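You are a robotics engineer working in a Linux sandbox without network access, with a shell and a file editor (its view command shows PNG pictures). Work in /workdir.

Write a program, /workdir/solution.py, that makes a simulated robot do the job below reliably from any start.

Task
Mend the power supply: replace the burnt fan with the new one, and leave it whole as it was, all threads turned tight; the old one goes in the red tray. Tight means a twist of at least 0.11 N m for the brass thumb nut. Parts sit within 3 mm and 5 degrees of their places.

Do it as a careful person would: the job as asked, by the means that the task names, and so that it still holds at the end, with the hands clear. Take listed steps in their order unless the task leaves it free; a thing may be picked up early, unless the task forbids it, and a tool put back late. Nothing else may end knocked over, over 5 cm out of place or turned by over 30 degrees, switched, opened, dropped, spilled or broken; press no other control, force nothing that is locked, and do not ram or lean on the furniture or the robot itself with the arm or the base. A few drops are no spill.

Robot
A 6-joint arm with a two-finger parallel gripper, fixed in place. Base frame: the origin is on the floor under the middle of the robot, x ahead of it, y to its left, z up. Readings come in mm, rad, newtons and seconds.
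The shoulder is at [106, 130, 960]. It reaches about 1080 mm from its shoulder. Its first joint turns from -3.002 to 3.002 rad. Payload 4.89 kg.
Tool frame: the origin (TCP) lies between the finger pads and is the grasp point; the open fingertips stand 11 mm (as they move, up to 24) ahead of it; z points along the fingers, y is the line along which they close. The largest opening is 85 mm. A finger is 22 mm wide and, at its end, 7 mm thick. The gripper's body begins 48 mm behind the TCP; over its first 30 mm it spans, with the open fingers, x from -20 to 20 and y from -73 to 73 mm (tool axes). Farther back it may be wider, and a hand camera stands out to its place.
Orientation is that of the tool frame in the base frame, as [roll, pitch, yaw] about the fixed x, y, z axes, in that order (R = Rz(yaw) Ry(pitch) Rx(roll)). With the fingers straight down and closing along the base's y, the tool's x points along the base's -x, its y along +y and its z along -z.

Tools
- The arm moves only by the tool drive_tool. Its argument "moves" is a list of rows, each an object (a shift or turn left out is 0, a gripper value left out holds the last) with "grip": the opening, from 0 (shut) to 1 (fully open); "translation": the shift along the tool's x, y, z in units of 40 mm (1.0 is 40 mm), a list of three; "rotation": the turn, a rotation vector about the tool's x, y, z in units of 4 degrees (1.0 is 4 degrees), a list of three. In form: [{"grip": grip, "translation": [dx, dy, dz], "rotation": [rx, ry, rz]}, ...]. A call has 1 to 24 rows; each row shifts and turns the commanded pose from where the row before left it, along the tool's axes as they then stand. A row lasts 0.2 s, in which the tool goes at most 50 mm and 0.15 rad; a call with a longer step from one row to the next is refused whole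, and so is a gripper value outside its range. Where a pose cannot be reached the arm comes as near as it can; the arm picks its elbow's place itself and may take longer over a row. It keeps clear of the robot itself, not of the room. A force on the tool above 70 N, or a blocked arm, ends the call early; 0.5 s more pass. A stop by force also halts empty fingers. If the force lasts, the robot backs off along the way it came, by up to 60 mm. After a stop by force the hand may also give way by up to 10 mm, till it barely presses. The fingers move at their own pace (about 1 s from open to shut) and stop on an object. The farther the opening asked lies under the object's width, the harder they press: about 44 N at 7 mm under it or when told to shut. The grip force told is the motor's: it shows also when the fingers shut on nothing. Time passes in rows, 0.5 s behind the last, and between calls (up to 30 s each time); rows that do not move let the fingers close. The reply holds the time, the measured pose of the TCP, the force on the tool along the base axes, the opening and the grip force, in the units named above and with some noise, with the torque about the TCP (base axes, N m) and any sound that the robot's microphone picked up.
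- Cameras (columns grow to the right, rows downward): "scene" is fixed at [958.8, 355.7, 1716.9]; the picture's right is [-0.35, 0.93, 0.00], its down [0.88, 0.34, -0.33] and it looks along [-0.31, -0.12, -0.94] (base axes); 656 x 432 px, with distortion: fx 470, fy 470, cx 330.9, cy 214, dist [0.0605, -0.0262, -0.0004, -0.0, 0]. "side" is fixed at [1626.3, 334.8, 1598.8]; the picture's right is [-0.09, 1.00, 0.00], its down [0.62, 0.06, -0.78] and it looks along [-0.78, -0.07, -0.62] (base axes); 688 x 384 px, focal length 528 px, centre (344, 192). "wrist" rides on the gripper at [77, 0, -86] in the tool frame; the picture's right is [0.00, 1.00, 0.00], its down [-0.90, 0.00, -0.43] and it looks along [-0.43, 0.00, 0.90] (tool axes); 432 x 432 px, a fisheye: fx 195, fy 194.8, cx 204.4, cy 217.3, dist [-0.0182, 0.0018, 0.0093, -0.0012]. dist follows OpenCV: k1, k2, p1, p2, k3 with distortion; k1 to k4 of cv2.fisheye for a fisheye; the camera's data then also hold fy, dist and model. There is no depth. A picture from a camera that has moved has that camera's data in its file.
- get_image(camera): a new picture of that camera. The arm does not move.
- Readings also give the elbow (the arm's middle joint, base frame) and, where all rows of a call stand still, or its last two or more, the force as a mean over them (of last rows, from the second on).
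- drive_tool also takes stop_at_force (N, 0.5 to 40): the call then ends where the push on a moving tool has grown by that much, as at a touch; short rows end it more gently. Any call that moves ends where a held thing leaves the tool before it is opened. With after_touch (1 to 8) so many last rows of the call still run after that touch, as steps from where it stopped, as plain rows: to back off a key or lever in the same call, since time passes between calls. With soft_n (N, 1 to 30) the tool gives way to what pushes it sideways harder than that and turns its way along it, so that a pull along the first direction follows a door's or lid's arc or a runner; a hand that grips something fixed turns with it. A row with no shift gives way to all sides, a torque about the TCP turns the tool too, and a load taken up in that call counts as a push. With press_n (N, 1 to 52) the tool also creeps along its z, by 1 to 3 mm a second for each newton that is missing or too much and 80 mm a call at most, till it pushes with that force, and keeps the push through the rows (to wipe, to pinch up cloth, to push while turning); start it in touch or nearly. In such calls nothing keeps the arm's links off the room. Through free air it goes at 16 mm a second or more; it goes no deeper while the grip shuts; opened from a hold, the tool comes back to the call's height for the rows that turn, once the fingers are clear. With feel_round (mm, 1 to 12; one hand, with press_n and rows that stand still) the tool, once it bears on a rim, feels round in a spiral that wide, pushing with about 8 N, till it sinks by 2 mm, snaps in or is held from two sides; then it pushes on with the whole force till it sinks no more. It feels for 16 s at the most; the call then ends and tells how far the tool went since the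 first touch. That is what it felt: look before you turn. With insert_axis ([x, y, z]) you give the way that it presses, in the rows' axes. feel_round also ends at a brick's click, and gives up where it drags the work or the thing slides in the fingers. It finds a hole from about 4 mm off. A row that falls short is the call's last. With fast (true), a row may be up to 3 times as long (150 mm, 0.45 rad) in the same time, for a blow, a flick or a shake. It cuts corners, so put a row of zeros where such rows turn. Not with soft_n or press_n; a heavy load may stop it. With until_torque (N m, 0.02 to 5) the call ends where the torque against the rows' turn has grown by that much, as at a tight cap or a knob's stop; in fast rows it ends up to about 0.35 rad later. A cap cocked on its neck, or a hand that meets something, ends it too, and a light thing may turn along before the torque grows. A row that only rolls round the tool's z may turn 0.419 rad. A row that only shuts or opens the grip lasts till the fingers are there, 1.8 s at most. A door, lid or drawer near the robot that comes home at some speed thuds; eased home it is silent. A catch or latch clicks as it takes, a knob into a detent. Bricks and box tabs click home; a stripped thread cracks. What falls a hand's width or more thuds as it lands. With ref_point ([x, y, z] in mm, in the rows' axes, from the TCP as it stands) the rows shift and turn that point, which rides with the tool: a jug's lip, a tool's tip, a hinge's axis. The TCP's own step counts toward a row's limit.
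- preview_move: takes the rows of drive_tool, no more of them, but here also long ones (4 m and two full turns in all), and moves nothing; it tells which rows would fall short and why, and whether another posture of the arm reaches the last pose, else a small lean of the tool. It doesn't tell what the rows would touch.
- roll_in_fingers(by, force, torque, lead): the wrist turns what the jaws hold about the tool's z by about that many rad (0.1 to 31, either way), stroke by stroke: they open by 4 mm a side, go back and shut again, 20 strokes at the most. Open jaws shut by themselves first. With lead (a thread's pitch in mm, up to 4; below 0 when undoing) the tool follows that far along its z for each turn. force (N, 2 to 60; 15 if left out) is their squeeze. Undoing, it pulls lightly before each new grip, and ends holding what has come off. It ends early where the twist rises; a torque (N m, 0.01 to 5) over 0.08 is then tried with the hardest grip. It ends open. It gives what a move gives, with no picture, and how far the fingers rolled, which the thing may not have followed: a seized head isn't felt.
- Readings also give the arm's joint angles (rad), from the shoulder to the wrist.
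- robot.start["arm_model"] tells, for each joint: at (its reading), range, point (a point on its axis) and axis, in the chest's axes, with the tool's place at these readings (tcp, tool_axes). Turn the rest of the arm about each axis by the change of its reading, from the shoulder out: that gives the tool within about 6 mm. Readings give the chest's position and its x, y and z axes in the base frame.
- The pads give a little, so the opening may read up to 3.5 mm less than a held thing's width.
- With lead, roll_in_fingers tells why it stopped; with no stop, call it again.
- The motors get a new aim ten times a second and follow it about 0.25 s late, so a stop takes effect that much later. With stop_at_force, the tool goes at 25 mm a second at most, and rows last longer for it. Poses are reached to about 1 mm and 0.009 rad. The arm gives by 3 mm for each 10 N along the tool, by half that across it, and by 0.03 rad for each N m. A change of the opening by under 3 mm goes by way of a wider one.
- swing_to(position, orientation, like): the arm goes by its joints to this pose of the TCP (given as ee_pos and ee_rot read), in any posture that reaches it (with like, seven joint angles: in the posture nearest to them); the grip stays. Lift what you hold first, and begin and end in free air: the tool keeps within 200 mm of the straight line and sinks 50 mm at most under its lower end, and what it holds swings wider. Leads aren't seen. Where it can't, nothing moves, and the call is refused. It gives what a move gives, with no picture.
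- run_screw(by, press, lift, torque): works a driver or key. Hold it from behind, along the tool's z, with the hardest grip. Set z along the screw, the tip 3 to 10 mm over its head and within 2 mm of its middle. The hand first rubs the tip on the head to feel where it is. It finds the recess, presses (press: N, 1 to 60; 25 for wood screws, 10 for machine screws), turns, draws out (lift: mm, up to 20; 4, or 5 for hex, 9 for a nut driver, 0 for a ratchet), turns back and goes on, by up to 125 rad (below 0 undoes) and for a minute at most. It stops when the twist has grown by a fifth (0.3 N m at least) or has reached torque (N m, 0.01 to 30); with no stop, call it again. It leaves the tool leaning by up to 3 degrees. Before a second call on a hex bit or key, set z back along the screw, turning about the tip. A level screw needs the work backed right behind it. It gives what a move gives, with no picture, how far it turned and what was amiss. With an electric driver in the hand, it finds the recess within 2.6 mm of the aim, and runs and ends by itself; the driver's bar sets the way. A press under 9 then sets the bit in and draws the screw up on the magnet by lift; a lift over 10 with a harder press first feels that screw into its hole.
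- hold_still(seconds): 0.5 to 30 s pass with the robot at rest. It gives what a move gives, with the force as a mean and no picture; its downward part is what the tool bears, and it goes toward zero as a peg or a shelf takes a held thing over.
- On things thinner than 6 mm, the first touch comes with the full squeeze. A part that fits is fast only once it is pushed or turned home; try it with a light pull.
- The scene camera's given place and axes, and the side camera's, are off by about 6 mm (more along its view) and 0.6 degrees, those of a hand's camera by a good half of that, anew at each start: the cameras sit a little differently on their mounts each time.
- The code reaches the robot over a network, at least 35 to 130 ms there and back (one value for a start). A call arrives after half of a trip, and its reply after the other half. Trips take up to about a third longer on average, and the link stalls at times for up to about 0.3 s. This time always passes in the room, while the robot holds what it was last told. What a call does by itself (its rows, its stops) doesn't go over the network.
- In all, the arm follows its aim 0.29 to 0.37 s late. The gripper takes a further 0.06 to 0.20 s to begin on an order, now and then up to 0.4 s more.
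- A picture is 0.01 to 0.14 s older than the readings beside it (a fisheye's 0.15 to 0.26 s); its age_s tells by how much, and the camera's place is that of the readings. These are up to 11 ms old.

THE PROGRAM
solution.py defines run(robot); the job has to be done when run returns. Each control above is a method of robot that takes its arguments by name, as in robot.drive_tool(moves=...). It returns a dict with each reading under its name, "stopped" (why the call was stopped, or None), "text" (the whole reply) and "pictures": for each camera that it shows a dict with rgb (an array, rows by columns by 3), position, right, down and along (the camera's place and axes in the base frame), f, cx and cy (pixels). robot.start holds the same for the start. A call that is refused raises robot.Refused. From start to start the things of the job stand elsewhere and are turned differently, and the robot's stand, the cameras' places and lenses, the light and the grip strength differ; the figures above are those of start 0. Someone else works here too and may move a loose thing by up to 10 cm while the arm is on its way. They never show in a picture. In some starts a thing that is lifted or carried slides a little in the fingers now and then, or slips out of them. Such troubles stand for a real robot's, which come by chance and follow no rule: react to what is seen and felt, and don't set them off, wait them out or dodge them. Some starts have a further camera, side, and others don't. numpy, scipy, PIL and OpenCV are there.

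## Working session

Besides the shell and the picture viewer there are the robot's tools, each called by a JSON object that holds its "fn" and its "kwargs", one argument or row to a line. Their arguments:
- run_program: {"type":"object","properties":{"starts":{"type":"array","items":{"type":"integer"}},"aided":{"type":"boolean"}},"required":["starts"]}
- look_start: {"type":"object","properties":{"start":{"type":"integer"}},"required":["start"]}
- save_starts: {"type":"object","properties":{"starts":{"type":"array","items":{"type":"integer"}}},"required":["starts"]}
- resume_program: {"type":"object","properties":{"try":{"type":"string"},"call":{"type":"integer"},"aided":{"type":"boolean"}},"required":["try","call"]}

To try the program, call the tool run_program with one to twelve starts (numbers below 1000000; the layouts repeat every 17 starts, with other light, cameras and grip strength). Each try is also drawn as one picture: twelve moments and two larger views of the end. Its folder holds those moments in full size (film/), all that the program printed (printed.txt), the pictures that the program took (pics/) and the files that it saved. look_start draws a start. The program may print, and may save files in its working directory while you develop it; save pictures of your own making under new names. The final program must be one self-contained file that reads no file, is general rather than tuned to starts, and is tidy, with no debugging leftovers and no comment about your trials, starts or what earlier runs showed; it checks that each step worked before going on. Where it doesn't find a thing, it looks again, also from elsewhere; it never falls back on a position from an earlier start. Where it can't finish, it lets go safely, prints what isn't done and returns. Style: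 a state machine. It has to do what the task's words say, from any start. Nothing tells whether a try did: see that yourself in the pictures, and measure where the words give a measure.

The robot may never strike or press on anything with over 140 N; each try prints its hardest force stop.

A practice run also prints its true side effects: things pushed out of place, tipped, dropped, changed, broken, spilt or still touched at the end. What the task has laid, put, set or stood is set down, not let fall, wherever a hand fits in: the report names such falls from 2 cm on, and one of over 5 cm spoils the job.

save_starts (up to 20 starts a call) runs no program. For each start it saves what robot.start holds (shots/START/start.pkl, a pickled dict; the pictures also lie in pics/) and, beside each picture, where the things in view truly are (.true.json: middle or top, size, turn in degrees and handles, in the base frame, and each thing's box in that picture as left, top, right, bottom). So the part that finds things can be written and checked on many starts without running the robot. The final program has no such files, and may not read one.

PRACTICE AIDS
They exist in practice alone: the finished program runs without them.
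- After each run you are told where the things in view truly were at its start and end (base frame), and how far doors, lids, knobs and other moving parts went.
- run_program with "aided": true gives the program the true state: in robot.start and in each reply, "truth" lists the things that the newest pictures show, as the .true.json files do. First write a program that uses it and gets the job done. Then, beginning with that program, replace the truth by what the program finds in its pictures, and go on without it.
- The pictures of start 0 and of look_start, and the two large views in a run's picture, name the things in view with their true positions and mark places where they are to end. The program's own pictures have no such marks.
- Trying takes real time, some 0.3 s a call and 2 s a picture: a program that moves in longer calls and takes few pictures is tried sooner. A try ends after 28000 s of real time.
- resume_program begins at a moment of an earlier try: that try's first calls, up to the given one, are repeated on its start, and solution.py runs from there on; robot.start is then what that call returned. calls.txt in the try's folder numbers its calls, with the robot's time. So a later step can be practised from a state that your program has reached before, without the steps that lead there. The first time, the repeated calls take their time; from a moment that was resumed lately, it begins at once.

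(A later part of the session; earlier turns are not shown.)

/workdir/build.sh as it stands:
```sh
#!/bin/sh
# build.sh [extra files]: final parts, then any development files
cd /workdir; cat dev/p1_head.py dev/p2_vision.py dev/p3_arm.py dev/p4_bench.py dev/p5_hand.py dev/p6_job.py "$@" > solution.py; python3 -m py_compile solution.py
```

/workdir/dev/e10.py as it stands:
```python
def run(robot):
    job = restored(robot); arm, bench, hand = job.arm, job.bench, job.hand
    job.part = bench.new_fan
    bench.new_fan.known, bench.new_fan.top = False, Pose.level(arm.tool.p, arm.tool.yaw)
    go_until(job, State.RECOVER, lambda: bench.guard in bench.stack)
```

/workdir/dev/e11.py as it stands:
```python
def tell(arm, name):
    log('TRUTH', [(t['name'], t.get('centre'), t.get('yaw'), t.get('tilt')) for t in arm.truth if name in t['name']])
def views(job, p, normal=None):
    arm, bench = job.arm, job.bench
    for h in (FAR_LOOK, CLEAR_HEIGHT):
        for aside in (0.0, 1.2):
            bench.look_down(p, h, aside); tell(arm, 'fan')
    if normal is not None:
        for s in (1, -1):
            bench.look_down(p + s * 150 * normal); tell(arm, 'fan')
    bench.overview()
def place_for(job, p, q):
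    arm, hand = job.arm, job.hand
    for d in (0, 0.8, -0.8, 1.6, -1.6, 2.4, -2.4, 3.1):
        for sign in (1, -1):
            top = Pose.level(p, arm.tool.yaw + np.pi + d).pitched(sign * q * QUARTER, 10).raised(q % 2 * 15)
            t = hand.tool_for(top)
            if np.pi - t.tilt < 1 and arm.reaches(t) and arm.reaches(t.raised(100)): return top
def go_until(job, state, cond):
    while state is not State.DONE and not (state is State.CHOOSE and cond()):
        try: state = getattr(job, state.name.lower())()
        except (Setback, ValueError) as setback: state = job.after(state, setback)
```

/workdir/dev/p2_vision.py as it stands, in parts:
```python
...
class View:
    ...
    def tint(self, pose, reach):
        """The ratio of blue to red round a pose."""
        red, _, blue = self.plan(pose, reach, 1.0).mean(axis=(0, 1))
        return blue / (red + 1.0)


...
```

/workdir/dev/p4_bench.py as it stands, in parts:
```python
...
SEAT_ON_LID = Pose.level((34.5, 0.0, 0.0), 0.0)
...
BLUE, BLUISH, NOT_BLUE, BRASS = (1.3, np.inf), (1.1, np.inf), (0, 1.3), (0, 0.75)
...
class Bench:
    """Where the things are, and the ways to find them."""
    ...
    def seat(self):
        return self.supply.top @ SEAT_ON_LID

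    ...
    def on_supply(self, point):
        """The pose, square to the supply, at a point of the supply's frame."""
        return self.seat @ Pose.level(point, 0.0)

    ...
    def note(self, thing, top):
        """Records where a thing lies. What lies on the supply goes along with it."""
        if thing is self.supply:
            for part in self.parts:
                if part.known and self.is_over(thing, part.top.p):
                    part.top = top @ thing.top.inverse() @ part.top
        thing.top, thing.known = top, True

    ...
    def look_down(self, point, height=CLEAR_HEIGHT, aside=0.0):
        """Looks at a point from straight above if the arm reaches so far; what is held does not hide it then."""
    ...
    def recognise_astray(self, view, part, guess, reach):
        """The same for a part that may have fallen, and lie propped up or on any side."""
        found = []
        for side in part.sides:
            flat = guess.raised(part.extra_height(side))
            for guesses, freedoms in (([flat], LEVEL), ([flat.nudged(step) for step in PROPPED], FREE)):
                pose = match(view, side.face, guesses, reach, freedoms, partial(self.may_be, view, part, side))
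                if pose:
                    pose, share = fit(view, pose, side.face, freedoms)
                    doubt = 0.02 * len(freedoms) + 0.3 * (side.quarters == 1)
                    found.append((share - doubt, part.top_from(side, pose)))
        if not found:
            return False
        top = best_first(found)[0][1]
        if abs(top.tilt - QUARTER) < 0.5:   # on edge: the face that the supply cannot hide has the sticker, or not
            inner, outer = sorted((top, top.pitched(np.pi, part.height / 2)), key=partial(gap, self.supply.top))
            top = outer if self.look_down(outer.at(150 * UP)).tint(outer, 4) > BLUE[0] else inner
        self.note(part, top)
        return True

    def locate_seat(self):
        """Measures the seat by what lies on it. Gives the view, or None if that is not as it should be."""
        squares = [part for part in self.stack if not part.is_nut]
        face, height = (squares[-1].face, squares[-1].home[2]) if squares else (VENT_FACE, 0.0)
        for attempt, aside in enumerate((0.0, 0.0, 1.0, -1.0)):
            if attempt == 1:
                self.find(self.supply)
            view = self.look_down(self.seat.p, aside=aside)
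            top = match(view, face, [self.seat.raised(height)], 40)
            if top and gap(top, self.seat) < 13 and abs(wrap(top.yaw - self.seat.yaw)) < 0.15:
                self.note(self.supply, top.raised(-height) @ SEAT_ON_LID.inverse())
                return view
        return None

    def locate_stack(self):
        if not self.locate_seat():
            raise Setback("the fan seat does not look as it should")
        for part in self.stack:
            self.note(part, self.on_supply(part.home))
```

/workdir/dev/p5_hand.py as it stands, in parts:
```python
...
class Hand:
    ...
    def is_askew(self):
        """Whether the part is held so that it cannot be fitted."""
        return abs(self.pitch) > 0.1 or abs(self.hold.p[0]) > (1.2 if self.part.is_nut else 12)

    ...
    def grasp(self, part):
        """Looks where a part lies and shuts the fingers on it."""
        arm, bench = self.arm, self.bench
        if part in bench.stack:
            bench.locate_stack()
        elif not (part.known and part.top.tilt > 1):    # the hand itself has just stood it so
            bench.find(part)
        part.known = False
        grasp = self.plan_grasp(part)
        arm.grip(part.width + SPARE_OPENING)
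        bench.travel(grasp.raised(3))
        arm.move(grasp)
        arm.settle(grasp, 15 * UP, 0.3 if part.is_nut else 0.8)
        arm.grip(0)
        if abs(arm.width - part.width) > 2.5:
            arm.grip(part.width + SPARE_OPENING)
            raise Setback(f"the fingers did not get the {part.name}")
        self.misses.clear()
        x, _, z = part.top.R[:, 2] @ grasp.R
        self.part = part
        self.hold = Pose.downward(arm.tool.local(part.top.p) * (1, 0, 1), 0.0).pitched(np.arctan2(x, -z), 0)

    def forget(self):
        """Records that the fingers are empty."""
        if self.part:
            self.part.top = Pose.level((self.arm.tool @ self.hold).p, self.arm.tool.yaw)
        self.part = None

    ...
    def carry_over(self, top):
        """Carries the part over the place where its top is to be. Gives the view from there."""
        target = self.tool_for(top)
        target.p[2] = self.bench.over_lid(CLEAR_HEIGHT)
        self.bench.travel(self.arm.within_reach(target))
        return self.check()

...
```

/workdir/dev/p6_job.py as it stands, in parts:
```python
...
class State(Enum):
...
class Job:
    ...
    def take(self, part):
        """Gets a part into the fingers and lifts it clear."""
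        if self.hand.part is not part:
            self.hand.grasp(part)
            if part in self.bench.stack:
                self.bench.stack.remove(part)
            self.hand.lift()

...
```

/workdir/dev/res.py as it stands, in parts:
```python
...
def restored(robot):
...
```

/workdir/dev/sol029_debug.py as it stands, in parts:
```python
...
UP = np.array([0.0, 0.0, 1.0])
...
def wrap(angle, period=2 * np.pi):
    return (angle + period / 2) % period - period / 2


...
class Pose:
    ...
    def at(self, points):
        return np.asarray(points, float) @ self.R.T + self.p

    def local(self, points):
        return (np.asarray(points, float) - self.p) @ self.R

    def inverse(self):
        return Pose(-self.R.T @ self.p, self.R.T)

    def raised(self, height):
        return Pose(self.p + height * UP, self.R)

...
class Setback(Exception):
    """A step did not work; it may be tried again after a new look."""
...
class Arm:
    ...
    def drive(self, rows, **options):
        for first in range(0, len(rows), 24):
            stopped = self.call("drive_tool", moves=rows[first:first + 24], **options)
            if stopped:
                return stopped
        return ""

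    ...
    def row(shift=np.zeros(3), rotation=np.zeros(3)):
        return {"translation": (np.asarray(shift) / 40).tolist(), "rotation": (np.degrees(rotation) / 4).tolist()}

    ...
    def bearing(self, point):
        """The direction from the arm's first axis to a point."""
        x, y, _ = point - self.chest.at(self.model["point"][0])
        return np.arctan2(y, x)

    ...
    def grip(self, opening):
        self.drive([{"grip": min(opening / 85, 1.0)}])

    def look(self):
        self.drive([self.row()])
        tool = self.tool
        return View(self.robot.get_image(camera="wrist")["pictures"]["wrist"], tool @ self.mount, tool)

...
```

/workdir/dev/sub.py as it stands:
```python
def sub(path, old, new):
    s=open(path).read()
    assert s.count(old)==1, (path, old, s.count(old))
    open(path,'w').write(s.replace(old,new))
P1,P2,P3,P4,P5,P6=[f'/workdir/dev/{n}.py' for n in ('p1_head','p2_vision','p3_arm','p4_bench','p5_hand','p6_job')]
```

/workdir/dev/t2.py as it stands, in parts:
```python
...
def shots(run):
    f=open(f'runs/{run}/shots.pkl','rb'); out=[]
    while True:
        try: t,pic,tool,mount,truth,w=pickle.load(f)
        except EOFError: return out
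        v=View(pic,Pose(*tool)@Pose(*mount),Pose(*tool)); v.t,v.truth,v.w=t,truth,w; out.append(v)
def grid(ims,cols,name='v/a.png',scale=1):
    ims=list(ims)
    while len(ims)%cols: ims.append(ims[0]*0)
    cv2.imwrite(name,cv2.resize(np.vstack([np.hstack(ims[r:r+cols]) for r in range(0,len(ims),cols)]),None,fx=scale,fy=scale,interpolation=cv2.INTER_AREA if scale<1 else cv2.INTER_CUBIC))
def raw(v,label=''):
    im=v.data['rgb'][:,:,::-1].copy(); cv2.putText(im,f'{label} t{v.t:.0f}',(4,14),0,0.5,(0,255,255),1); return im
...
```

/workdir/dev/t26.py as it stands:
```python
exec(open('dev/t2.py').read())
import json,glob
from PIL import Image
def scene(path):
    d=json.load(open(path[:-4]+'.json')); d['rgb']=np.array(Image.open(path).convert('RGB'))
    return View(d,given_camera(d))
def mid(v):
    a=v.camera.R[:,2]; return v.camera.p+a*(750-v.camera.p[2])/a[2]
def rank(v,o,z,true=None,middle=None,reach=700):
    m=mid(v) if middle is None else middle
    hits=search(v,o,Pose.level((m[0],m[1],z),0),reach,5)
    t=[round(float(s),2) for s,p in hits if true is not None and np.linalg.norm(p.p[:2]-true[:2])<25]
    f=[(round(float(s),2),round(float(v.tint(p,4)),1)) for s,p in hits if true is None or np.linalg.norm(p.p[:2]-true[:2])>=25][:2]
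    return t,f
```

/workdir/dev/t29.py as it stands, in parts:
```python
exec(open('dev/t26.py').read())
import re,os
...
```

View /workdir/v/a.png

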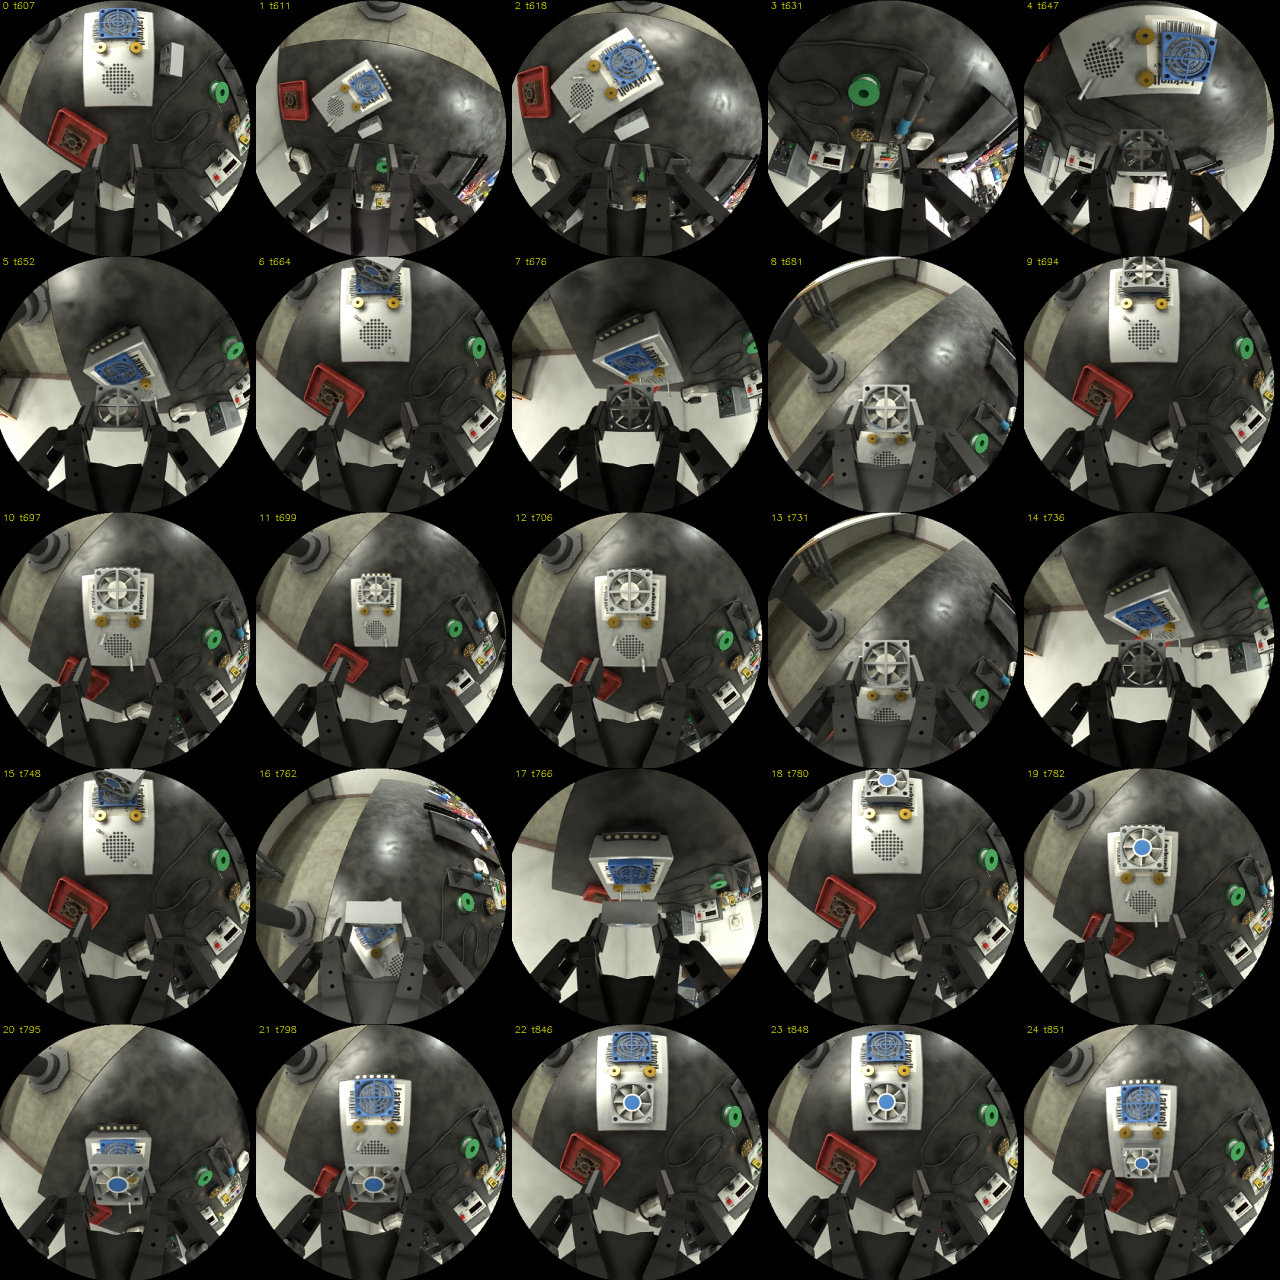

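```bash
cd /workdir && python3 - <<'E'
exec(open('dev/sub.py').read())
sub(P4,"""            top = outer if self.look_down(outer.at(150 * UP)).tint(outer, 4) > BLUE[0] else inner
        self.note(part, top)
        return True
""","""            top = outer if self.has_sticker(outer) else inner
        self.note(part, top)
        return True

    def has_sticker(self, face):
        \"\"\"Looks at an upright face from its front, with the hand turned to it as far as the wrist allows.\"\"\"
        front = face.at(125 * UP)
        x, y, _ = face.p - front
        aside = np.clip(wrap(np.arctan2(y, x) - self.arm.bearing(front)), -2.7, 2.7)
        return self.look_down(front, aside=aside).tint(face, 4) > BLUE[0]
""")
E
cat >> dev/e10.py <<'E'
_hs = Bench.has_sticker
def _has(self, face):
    r = _hs(self, face); print('sticker', r, round(self.arm.look().tint(face, 4), 2)); return r
Bench.has_sticker = _has
E
sed -i 's/lambda: bench.guard in bench.stack/lambda: bench.new_fan in bench.stack/' dev/e10.py; ./build.sh dev/dbg2.py dev/res.py dev/e11.py dev/e10.py
```

```text
(no output)
```

{"fn": "resume_program", "kwargs": {
  "try": "032_start15",
  "call": 171
}}

```text
start 15: the program ran to its end; ended at 821 s after 173 calls; force stops 0; side effects: none; picture: runs/035_start15/film.png
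truly, at the start (base frame, mm): power supply module middle [572.0, 597.0, 791.0], turned -6.0 degrees; new fan middle [431.0, 795.0, 760.0], turned 61.0 degrees; blue fan guard middle [614.0, 593.0, 822.0], turned -6.0 degrees; brass thumb nut middle [592.0, 575.0, 832.0], turned -6.0 degrees; brass thumb nut middle [636.0, 611.0, 832.0], turned -6.0 degrees; burnt fan middle [614.0, 593.0, 808.0], turned -6.0 degrees; red tray top [722.0, 488.0, 754.0], turned -41.0 degrees
truly, at the end (base frame, mm): power supply module middle [572.0, 597.0, 791.0], turned -6.0 degrees; new fan middle [614.0, 592.0, 808.0], turned -6.0 degrees; blue fan guard middle [532.0, 601.0, 802.0], turned -6.0 degrees; brass thumb nut middle [569.0, 576.0, 804.0], turned 174.0 degrees; brass thumb nut middle [575.0, 619.0, 804.0], turned 174.0 degrees; burnt fan middle [722.0, 485.0, 764.0], turned 49.0 degrees; red tray top [722.0, 488.0, 754.0], turned -41.0 degrees; red tray middle [722.0, 488.0, 761.0], turned -41.0 degrees; soldering station plug middle [891.0, 629.0, 792.0], turned -45.0 degrees; iron cord middle [716.0, 756.0, 755.0]; soldering station cord middle [863.0, 705.0, 765.0]; solder reel middle [646.0, 819.0, 761.0], turned 45.0 degrees; soldering iron middle [617.0, 893.0, 789.0], turned 45.0 degrees; station power switch middle [873.0, 853.0, 809.0], turned to -12.0 degrees (shut -12.0, open 12.0); brass wool tip cleaner middle [720.0, 892.0, 763.0], turned -45.0 degrees; iron stand middle [625.0, 901.0, 779.0], turned -45.0 degrees
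truly, parts that move: station power switch turns from -12 (shut) to 12 (open) degrees: -12 at the start, -12 to -12 on the way, -12 at the end; temperature dial turns from -125 (shut) to 125 (open) degrees: -125 at the start, -125 to -125 on the way, -125 at the end
FIT: the fan seat does not look as it should
FIT: the fan seat does not look as it should
FIT: the fan seat does not look as it should
FIT: the fan seat does not look as it should
FIT: the fan seat does not look as it should
FIT: the fan seat does not look as it should
FIT: the fan seat does not look as it should
FIT: the fan seat does not look as it should
FIT: the fan seat does not look as it should
FIT: the fan seat does not look as it should
Not done: the new fan is not fitted; the fan guard is not fitted; the outer thumb nut is not fitted; the inner thumb nut is not fitted.
```

```bash
cd /workdir && head -24 runs/035_start15/log.txt | cut -c1-170; echo; head -8 runs/034_start15/log.txt | cut -c1-170; sed -n 168,174p runs/035_start15/calls.txt; cat > /tmp/a.py <<'E'
exec(open('dev/t26.py').read())
S=shots('035_start15'); 
def P(f):
    im=cv2.imread(f); cv2.putText(im,f[-13:],(4,16),0,0.6,(0,255,255),2); return im
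grid([P(sorted(glob.glob('runs/035_start15/pics/*wrist.png'))[0]),raw(S[0],'0'),raw(S[1],'1')],3)
E
python3 /tmp/a.py
```

```text
STATE recover new fan 603.3
  . 605.0 drive 1 {} [614.7, 591.6, 879.0] [3.14, 0.007, 3.033] F [0.1, -0.9, 0.2] Tz 0.0 w 50.4 0.1 j7 0.759  
STATE choose new fan 605.0
STATE fit new fan 605.0
  . 606.4 drive 3 {} [688.2, 583.5, 878.7] [-3.14, -0.005, 3.029] F [0.2, -0.2, -0.5] Tz -0.02 w 50.4 0.2 j7 0.703  
  . 607.4 drive 1 {} [688.8, 582.8, 879.1] [-3.14, -0.003, 3.03] F [0.2, 0.0, -0.6] Tz -0.02 w 50.4 0.0 j7 0.703  
  # shot 0 []
    match VENT_FACE 40 [(0.12, [645.0, 600.0, 797.0]), (0.12, [609.0, 608.0, 797.0])] NONE tint 0.94
  . 609.0 drive 4 {} [654.1, 591.0, 947.9] [-3.142, 0.0, 3.028] F [-1.2, -0.5, 0.2] Tz 0.01 w 50.4 0.1 j7 0.735  
  . 610.0 drive 1 {} [654.2, 591.0, 947.9] [-3.142, 0.0, 3.028] F [0.4, 0.5, -1.0] Tz 0.01 w 50.4 0.0 j7 0.735  
  # shot 1 []
    fit LID_EDGE [0, 1, 5] [578.58 597.43 797.3 ] -6.6 tilt 0.0 share 0.82 tool [ 75.86  -2.25 150.6 ]
    match LID_EDGE 30 [(0.91, [577.0, 597.0, 797.0]), (-1.0, [547.0, 570.0, 797.0])] OK tint 0.93
  . 611.3 drive 2 {} [687.4, 584.1, 947.6] [-3.142, 0.0, 3.028] F [0.8, -0.4, 0.3] Tz -0.01 w 50.4 0.1 j7 0.705  
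  . 615.1 drive 15 {'stop_at_force': 8.0} [688.7, 583.2, 876.3] [3.141, 0.0, 3.019] F [-0.9, 1.0, -1.0] Tz -0.01 w 50.4 0.0 j7 0.712  
  . 616.0 drive 1 {} [688.6, 583.2, 876.4] [3.141, 0.0, 3.019] F [0.5, 0.2, -0.9] Tz -0.02 w 50.4 0.0 j7 0.712  
  # shot 2 []
    match VENT_FACE 40 [(0.12, [645.0, 601.0, 797.0]), (0.11, [625.0, 621.0, 797.0])] NONE tint 0.94
  . 619.9 drive 15 {} [593.7, 666.0, 877.1] [-3.138, -0.002, -1.319] F [-0.2, 0.1, 0.0] Tz 0.0 w 50.4 0.0 j7 -1.084  
  . 620.8 drive 1 {} [593.7, 666.0, 877.2] [-3.138, -0.002, -1.321] F [0.0, -0.8, 0.5] Tz 0.01 w 50.4 0.1 j7 -1.082  
  # shot 3 []
    match VENT_FACE 40 [(0.15, [646.0, 601.0, 797.0]), (0.11, [619.0, 610.0, 797.0])] NONE tint 0.93
  . 624.9 drive 16 {} [686.9, 580.9, 877.8] [3.142, -0.002, 2.965] F [0.7, -0.8, 0.5] Tz 0.0 w 50.4 0.1 j7 0.766  
  . 625.8 drive 1 {} [686.7, 581.2, 877.5] [-3.14, -0.002, 2.967] F [0.7, 0.6, 0.5] Tz 0.04 w 50.4 0.1 j7 0.764  

STATE recover new fan 602.8
  . 604.2 drive 1 {} [553.7, 659.5, 878.0] [-3.14, 0.007, -2.861] F [0.3, -0.1, -0.8] Tz -0.03 w 26.9 0.0 j7 0.485  
STATE choose new fan 604.2
STATE fit new fan 604.2
  . 606.4 drive 7 {} [688.1, 585.3, 878.2] [3.138, -0.003, 3.031] F [-0.9, -0.1, -0.8] Tz -0.02 w 26.9 0.1 j7 0.703  
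  . 607.4 drive 1 {} [688.2, 585.3, 878.2] [3.138, -0.002, 3.031] F [-0.3, 0.2, 0.2] Tz 0.01 w 26.9 0.1 j7 0.702  
  # shot 0 []
    fit VENT_FACE [0, 1, 5] [614.1  592.83 797.3 ] -6.3 tilt 0.0 share 0.78 tool [74.32 -0.99 81.04]
168 599.3 s drive_tool
169 600.2 s drive_tool
170 600.3 s get_image
171 603.3 s drive_tool
172 603.4 s get_image
173 605.0 s drive_tool
174 606.4 s drive_tool
```

View /workdir/v/a.png

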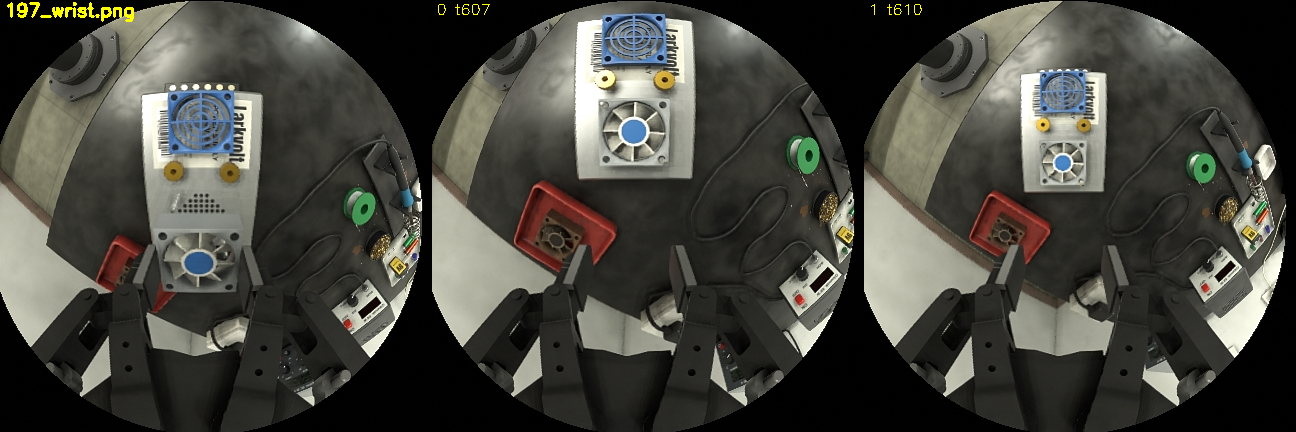

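```bash
cd /workdir && python3 - <<'E'
exec(open('dev/sub.py').read())
sub(P4,"""                self.note(self.supply, top.raised(-height) @ SEAT_ON_LID.inverse())
                return view
""","""                self.note(self.supply, top.raised(-height) @ SEAT_ON_LID.inverse())
                for part in self.stack:
                    self.note(part, self.on_supply(part.home))
                return view
""")
sub(P4,"""            raise Setback("the fan seat does not look as it should")
        for part in self.stack:
            self.note(part, self.on_supply(part.home))
""","""            raise Setback("the fan seat does not look as it should")
""")
sub(P4,"""Gives the view, or None if that is not as it should be.\"\"\"""","""Tells whether that is as it should be.\"\"\"""")
sub(P4,"""                    self.note(part, self.on_supply(part.home))
                return view
        return None
""","""                    self.note(part, self.on_supply(part.home))
                return True
        return False
""")
sub(P6,"""        bench.locate_stack()
        self.take(part)
        if hand.is_askew():""","""        if not bench.locate_seat():     # the part may have fallen on it
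            self.take(part)
            bench.locate_stack()
        self.take(part)
        if hand.is_askew():""")
E
grep -n "locate_seat" dev/p*.py; n=$(grep -n "^STATE fit new fan" runs/033_start15/log.txt | head -1 | cut -d: -f1); grep -nE " 565\.[0-9] s| 56[0-9]\.[0-9] s" runs/033_start15/calls.txt | tail -3
cat > dev/e10.py <<'E'
_hs = Bench.has_sticker
def _has(self, face):
    r = _hs(self, face); print('  sticker', r, round(self.arm.look().tint(face, 4), 2)); return r
Bench.has_sticker = _has
def drop(job, part, dx, dy):
    arm, bench, hand = job.arm, job.bench, job.hand
    job.part = part; job.setbacks.clear()
    bench.locate_stack(); job.take(part)
    hand.carry_over(bench.on_supply((dx, dy, 20)))
    arm.grip(60); hand.forget(); arm.drive([arm.row()] * 5); arm.look()
    print('DROP', part.name, dx, dy, arm.reading['time'], [(bench.seat.local(t['centre']).round(0).tolist(), t['tilt']) for t in arm.truth if part.name in t['name']])
    go_until(job, State.RECOVER, lambda: part in bench.stack)
    return part in bench.stack
def run(robot):
    job = restored(robot); b = job.bench
    for part, dx, dy in DROPS(b):
        if not drop(job, part, dx, dy): return
def DROPS(b): return [(b.new_fan, 0, 0), (b.new_fan, 2, 1), (b.new_fan, -4, 4), (b.new_fan, -12, 10), (b.new_fan, -25, 25), (b.guard, 0, 0), (b.guard, -3, 0), (b.guard, -20, 0)]
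E
./build.sh dev/dbg2.py dev/res.py dev/e11.py dev/e10.py
```

```text
dev/p4_bench.py:257:    def locate_seat(self):
dev/p4_bench.py:274:        if not self.locate_seat():
dev/p6_job.py:224:        if not bench.locate_seat():     # the part may have fallen on it
dev/p6_job.py:238:        if not bench.locate_seat():
145:145 567.7 s drive_tool
146:146 568.7 s drive_tool
147:147 568.8 s get_image
```

```bash
cd /workdir && ls && ls dev && cat build.sh && wc -l dev/p*.py
```

```text
__pycache__
build.sh
dev
pics
runs
shots
solution.py
start0
v
base.py
cam.py
cut.sh
dbg.py
dbg2.py
e1.py
e10.py
e11.py
e2.py
e3.py
e4.py
e5.py
e6.py
e7.py
e8.py
e9.py
lg.sh
mkres.py
mont.py
mount0.py
nuts.py
old
old14
old18
old29
old31
p1_head.py
p2_vision.py
p3_arm.py
p4_bench.py
p5_hand.py
p6_job.py
rep.sh
res.py
show.sh
sol029_debug.py
sub.py
t1.py
t10.py
t11.py
t12.py
t13.py
t14.py
t15.py
t16.py
t17.py
t2.py
t20.py
t21.py
t22.py
t23.py
t24.py
t25.py
t26.py
t27.py
t28.py
t29.py
t3.py
t30.py
t31.py
t4.py
#!/bin/sh
# build.sh [extra files]: final parts, then any development files
cd /workdir; cat dev/p1_head.py dev/p2_vision.py dev/p3_arm.py dev/p4_bench.py dev/p5_hand.py dev/p6_job.py "$@" > solution.py; python3 -m py_compile solution.py
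   98 dev/p1_head.py
  234 dev/p2_vision.py
  198 dev/p3_arm.py
  275 dev/p4_bench.py
  230 dev/p5_hand.py
  311 dev/p6_job.py
 1346 total
```

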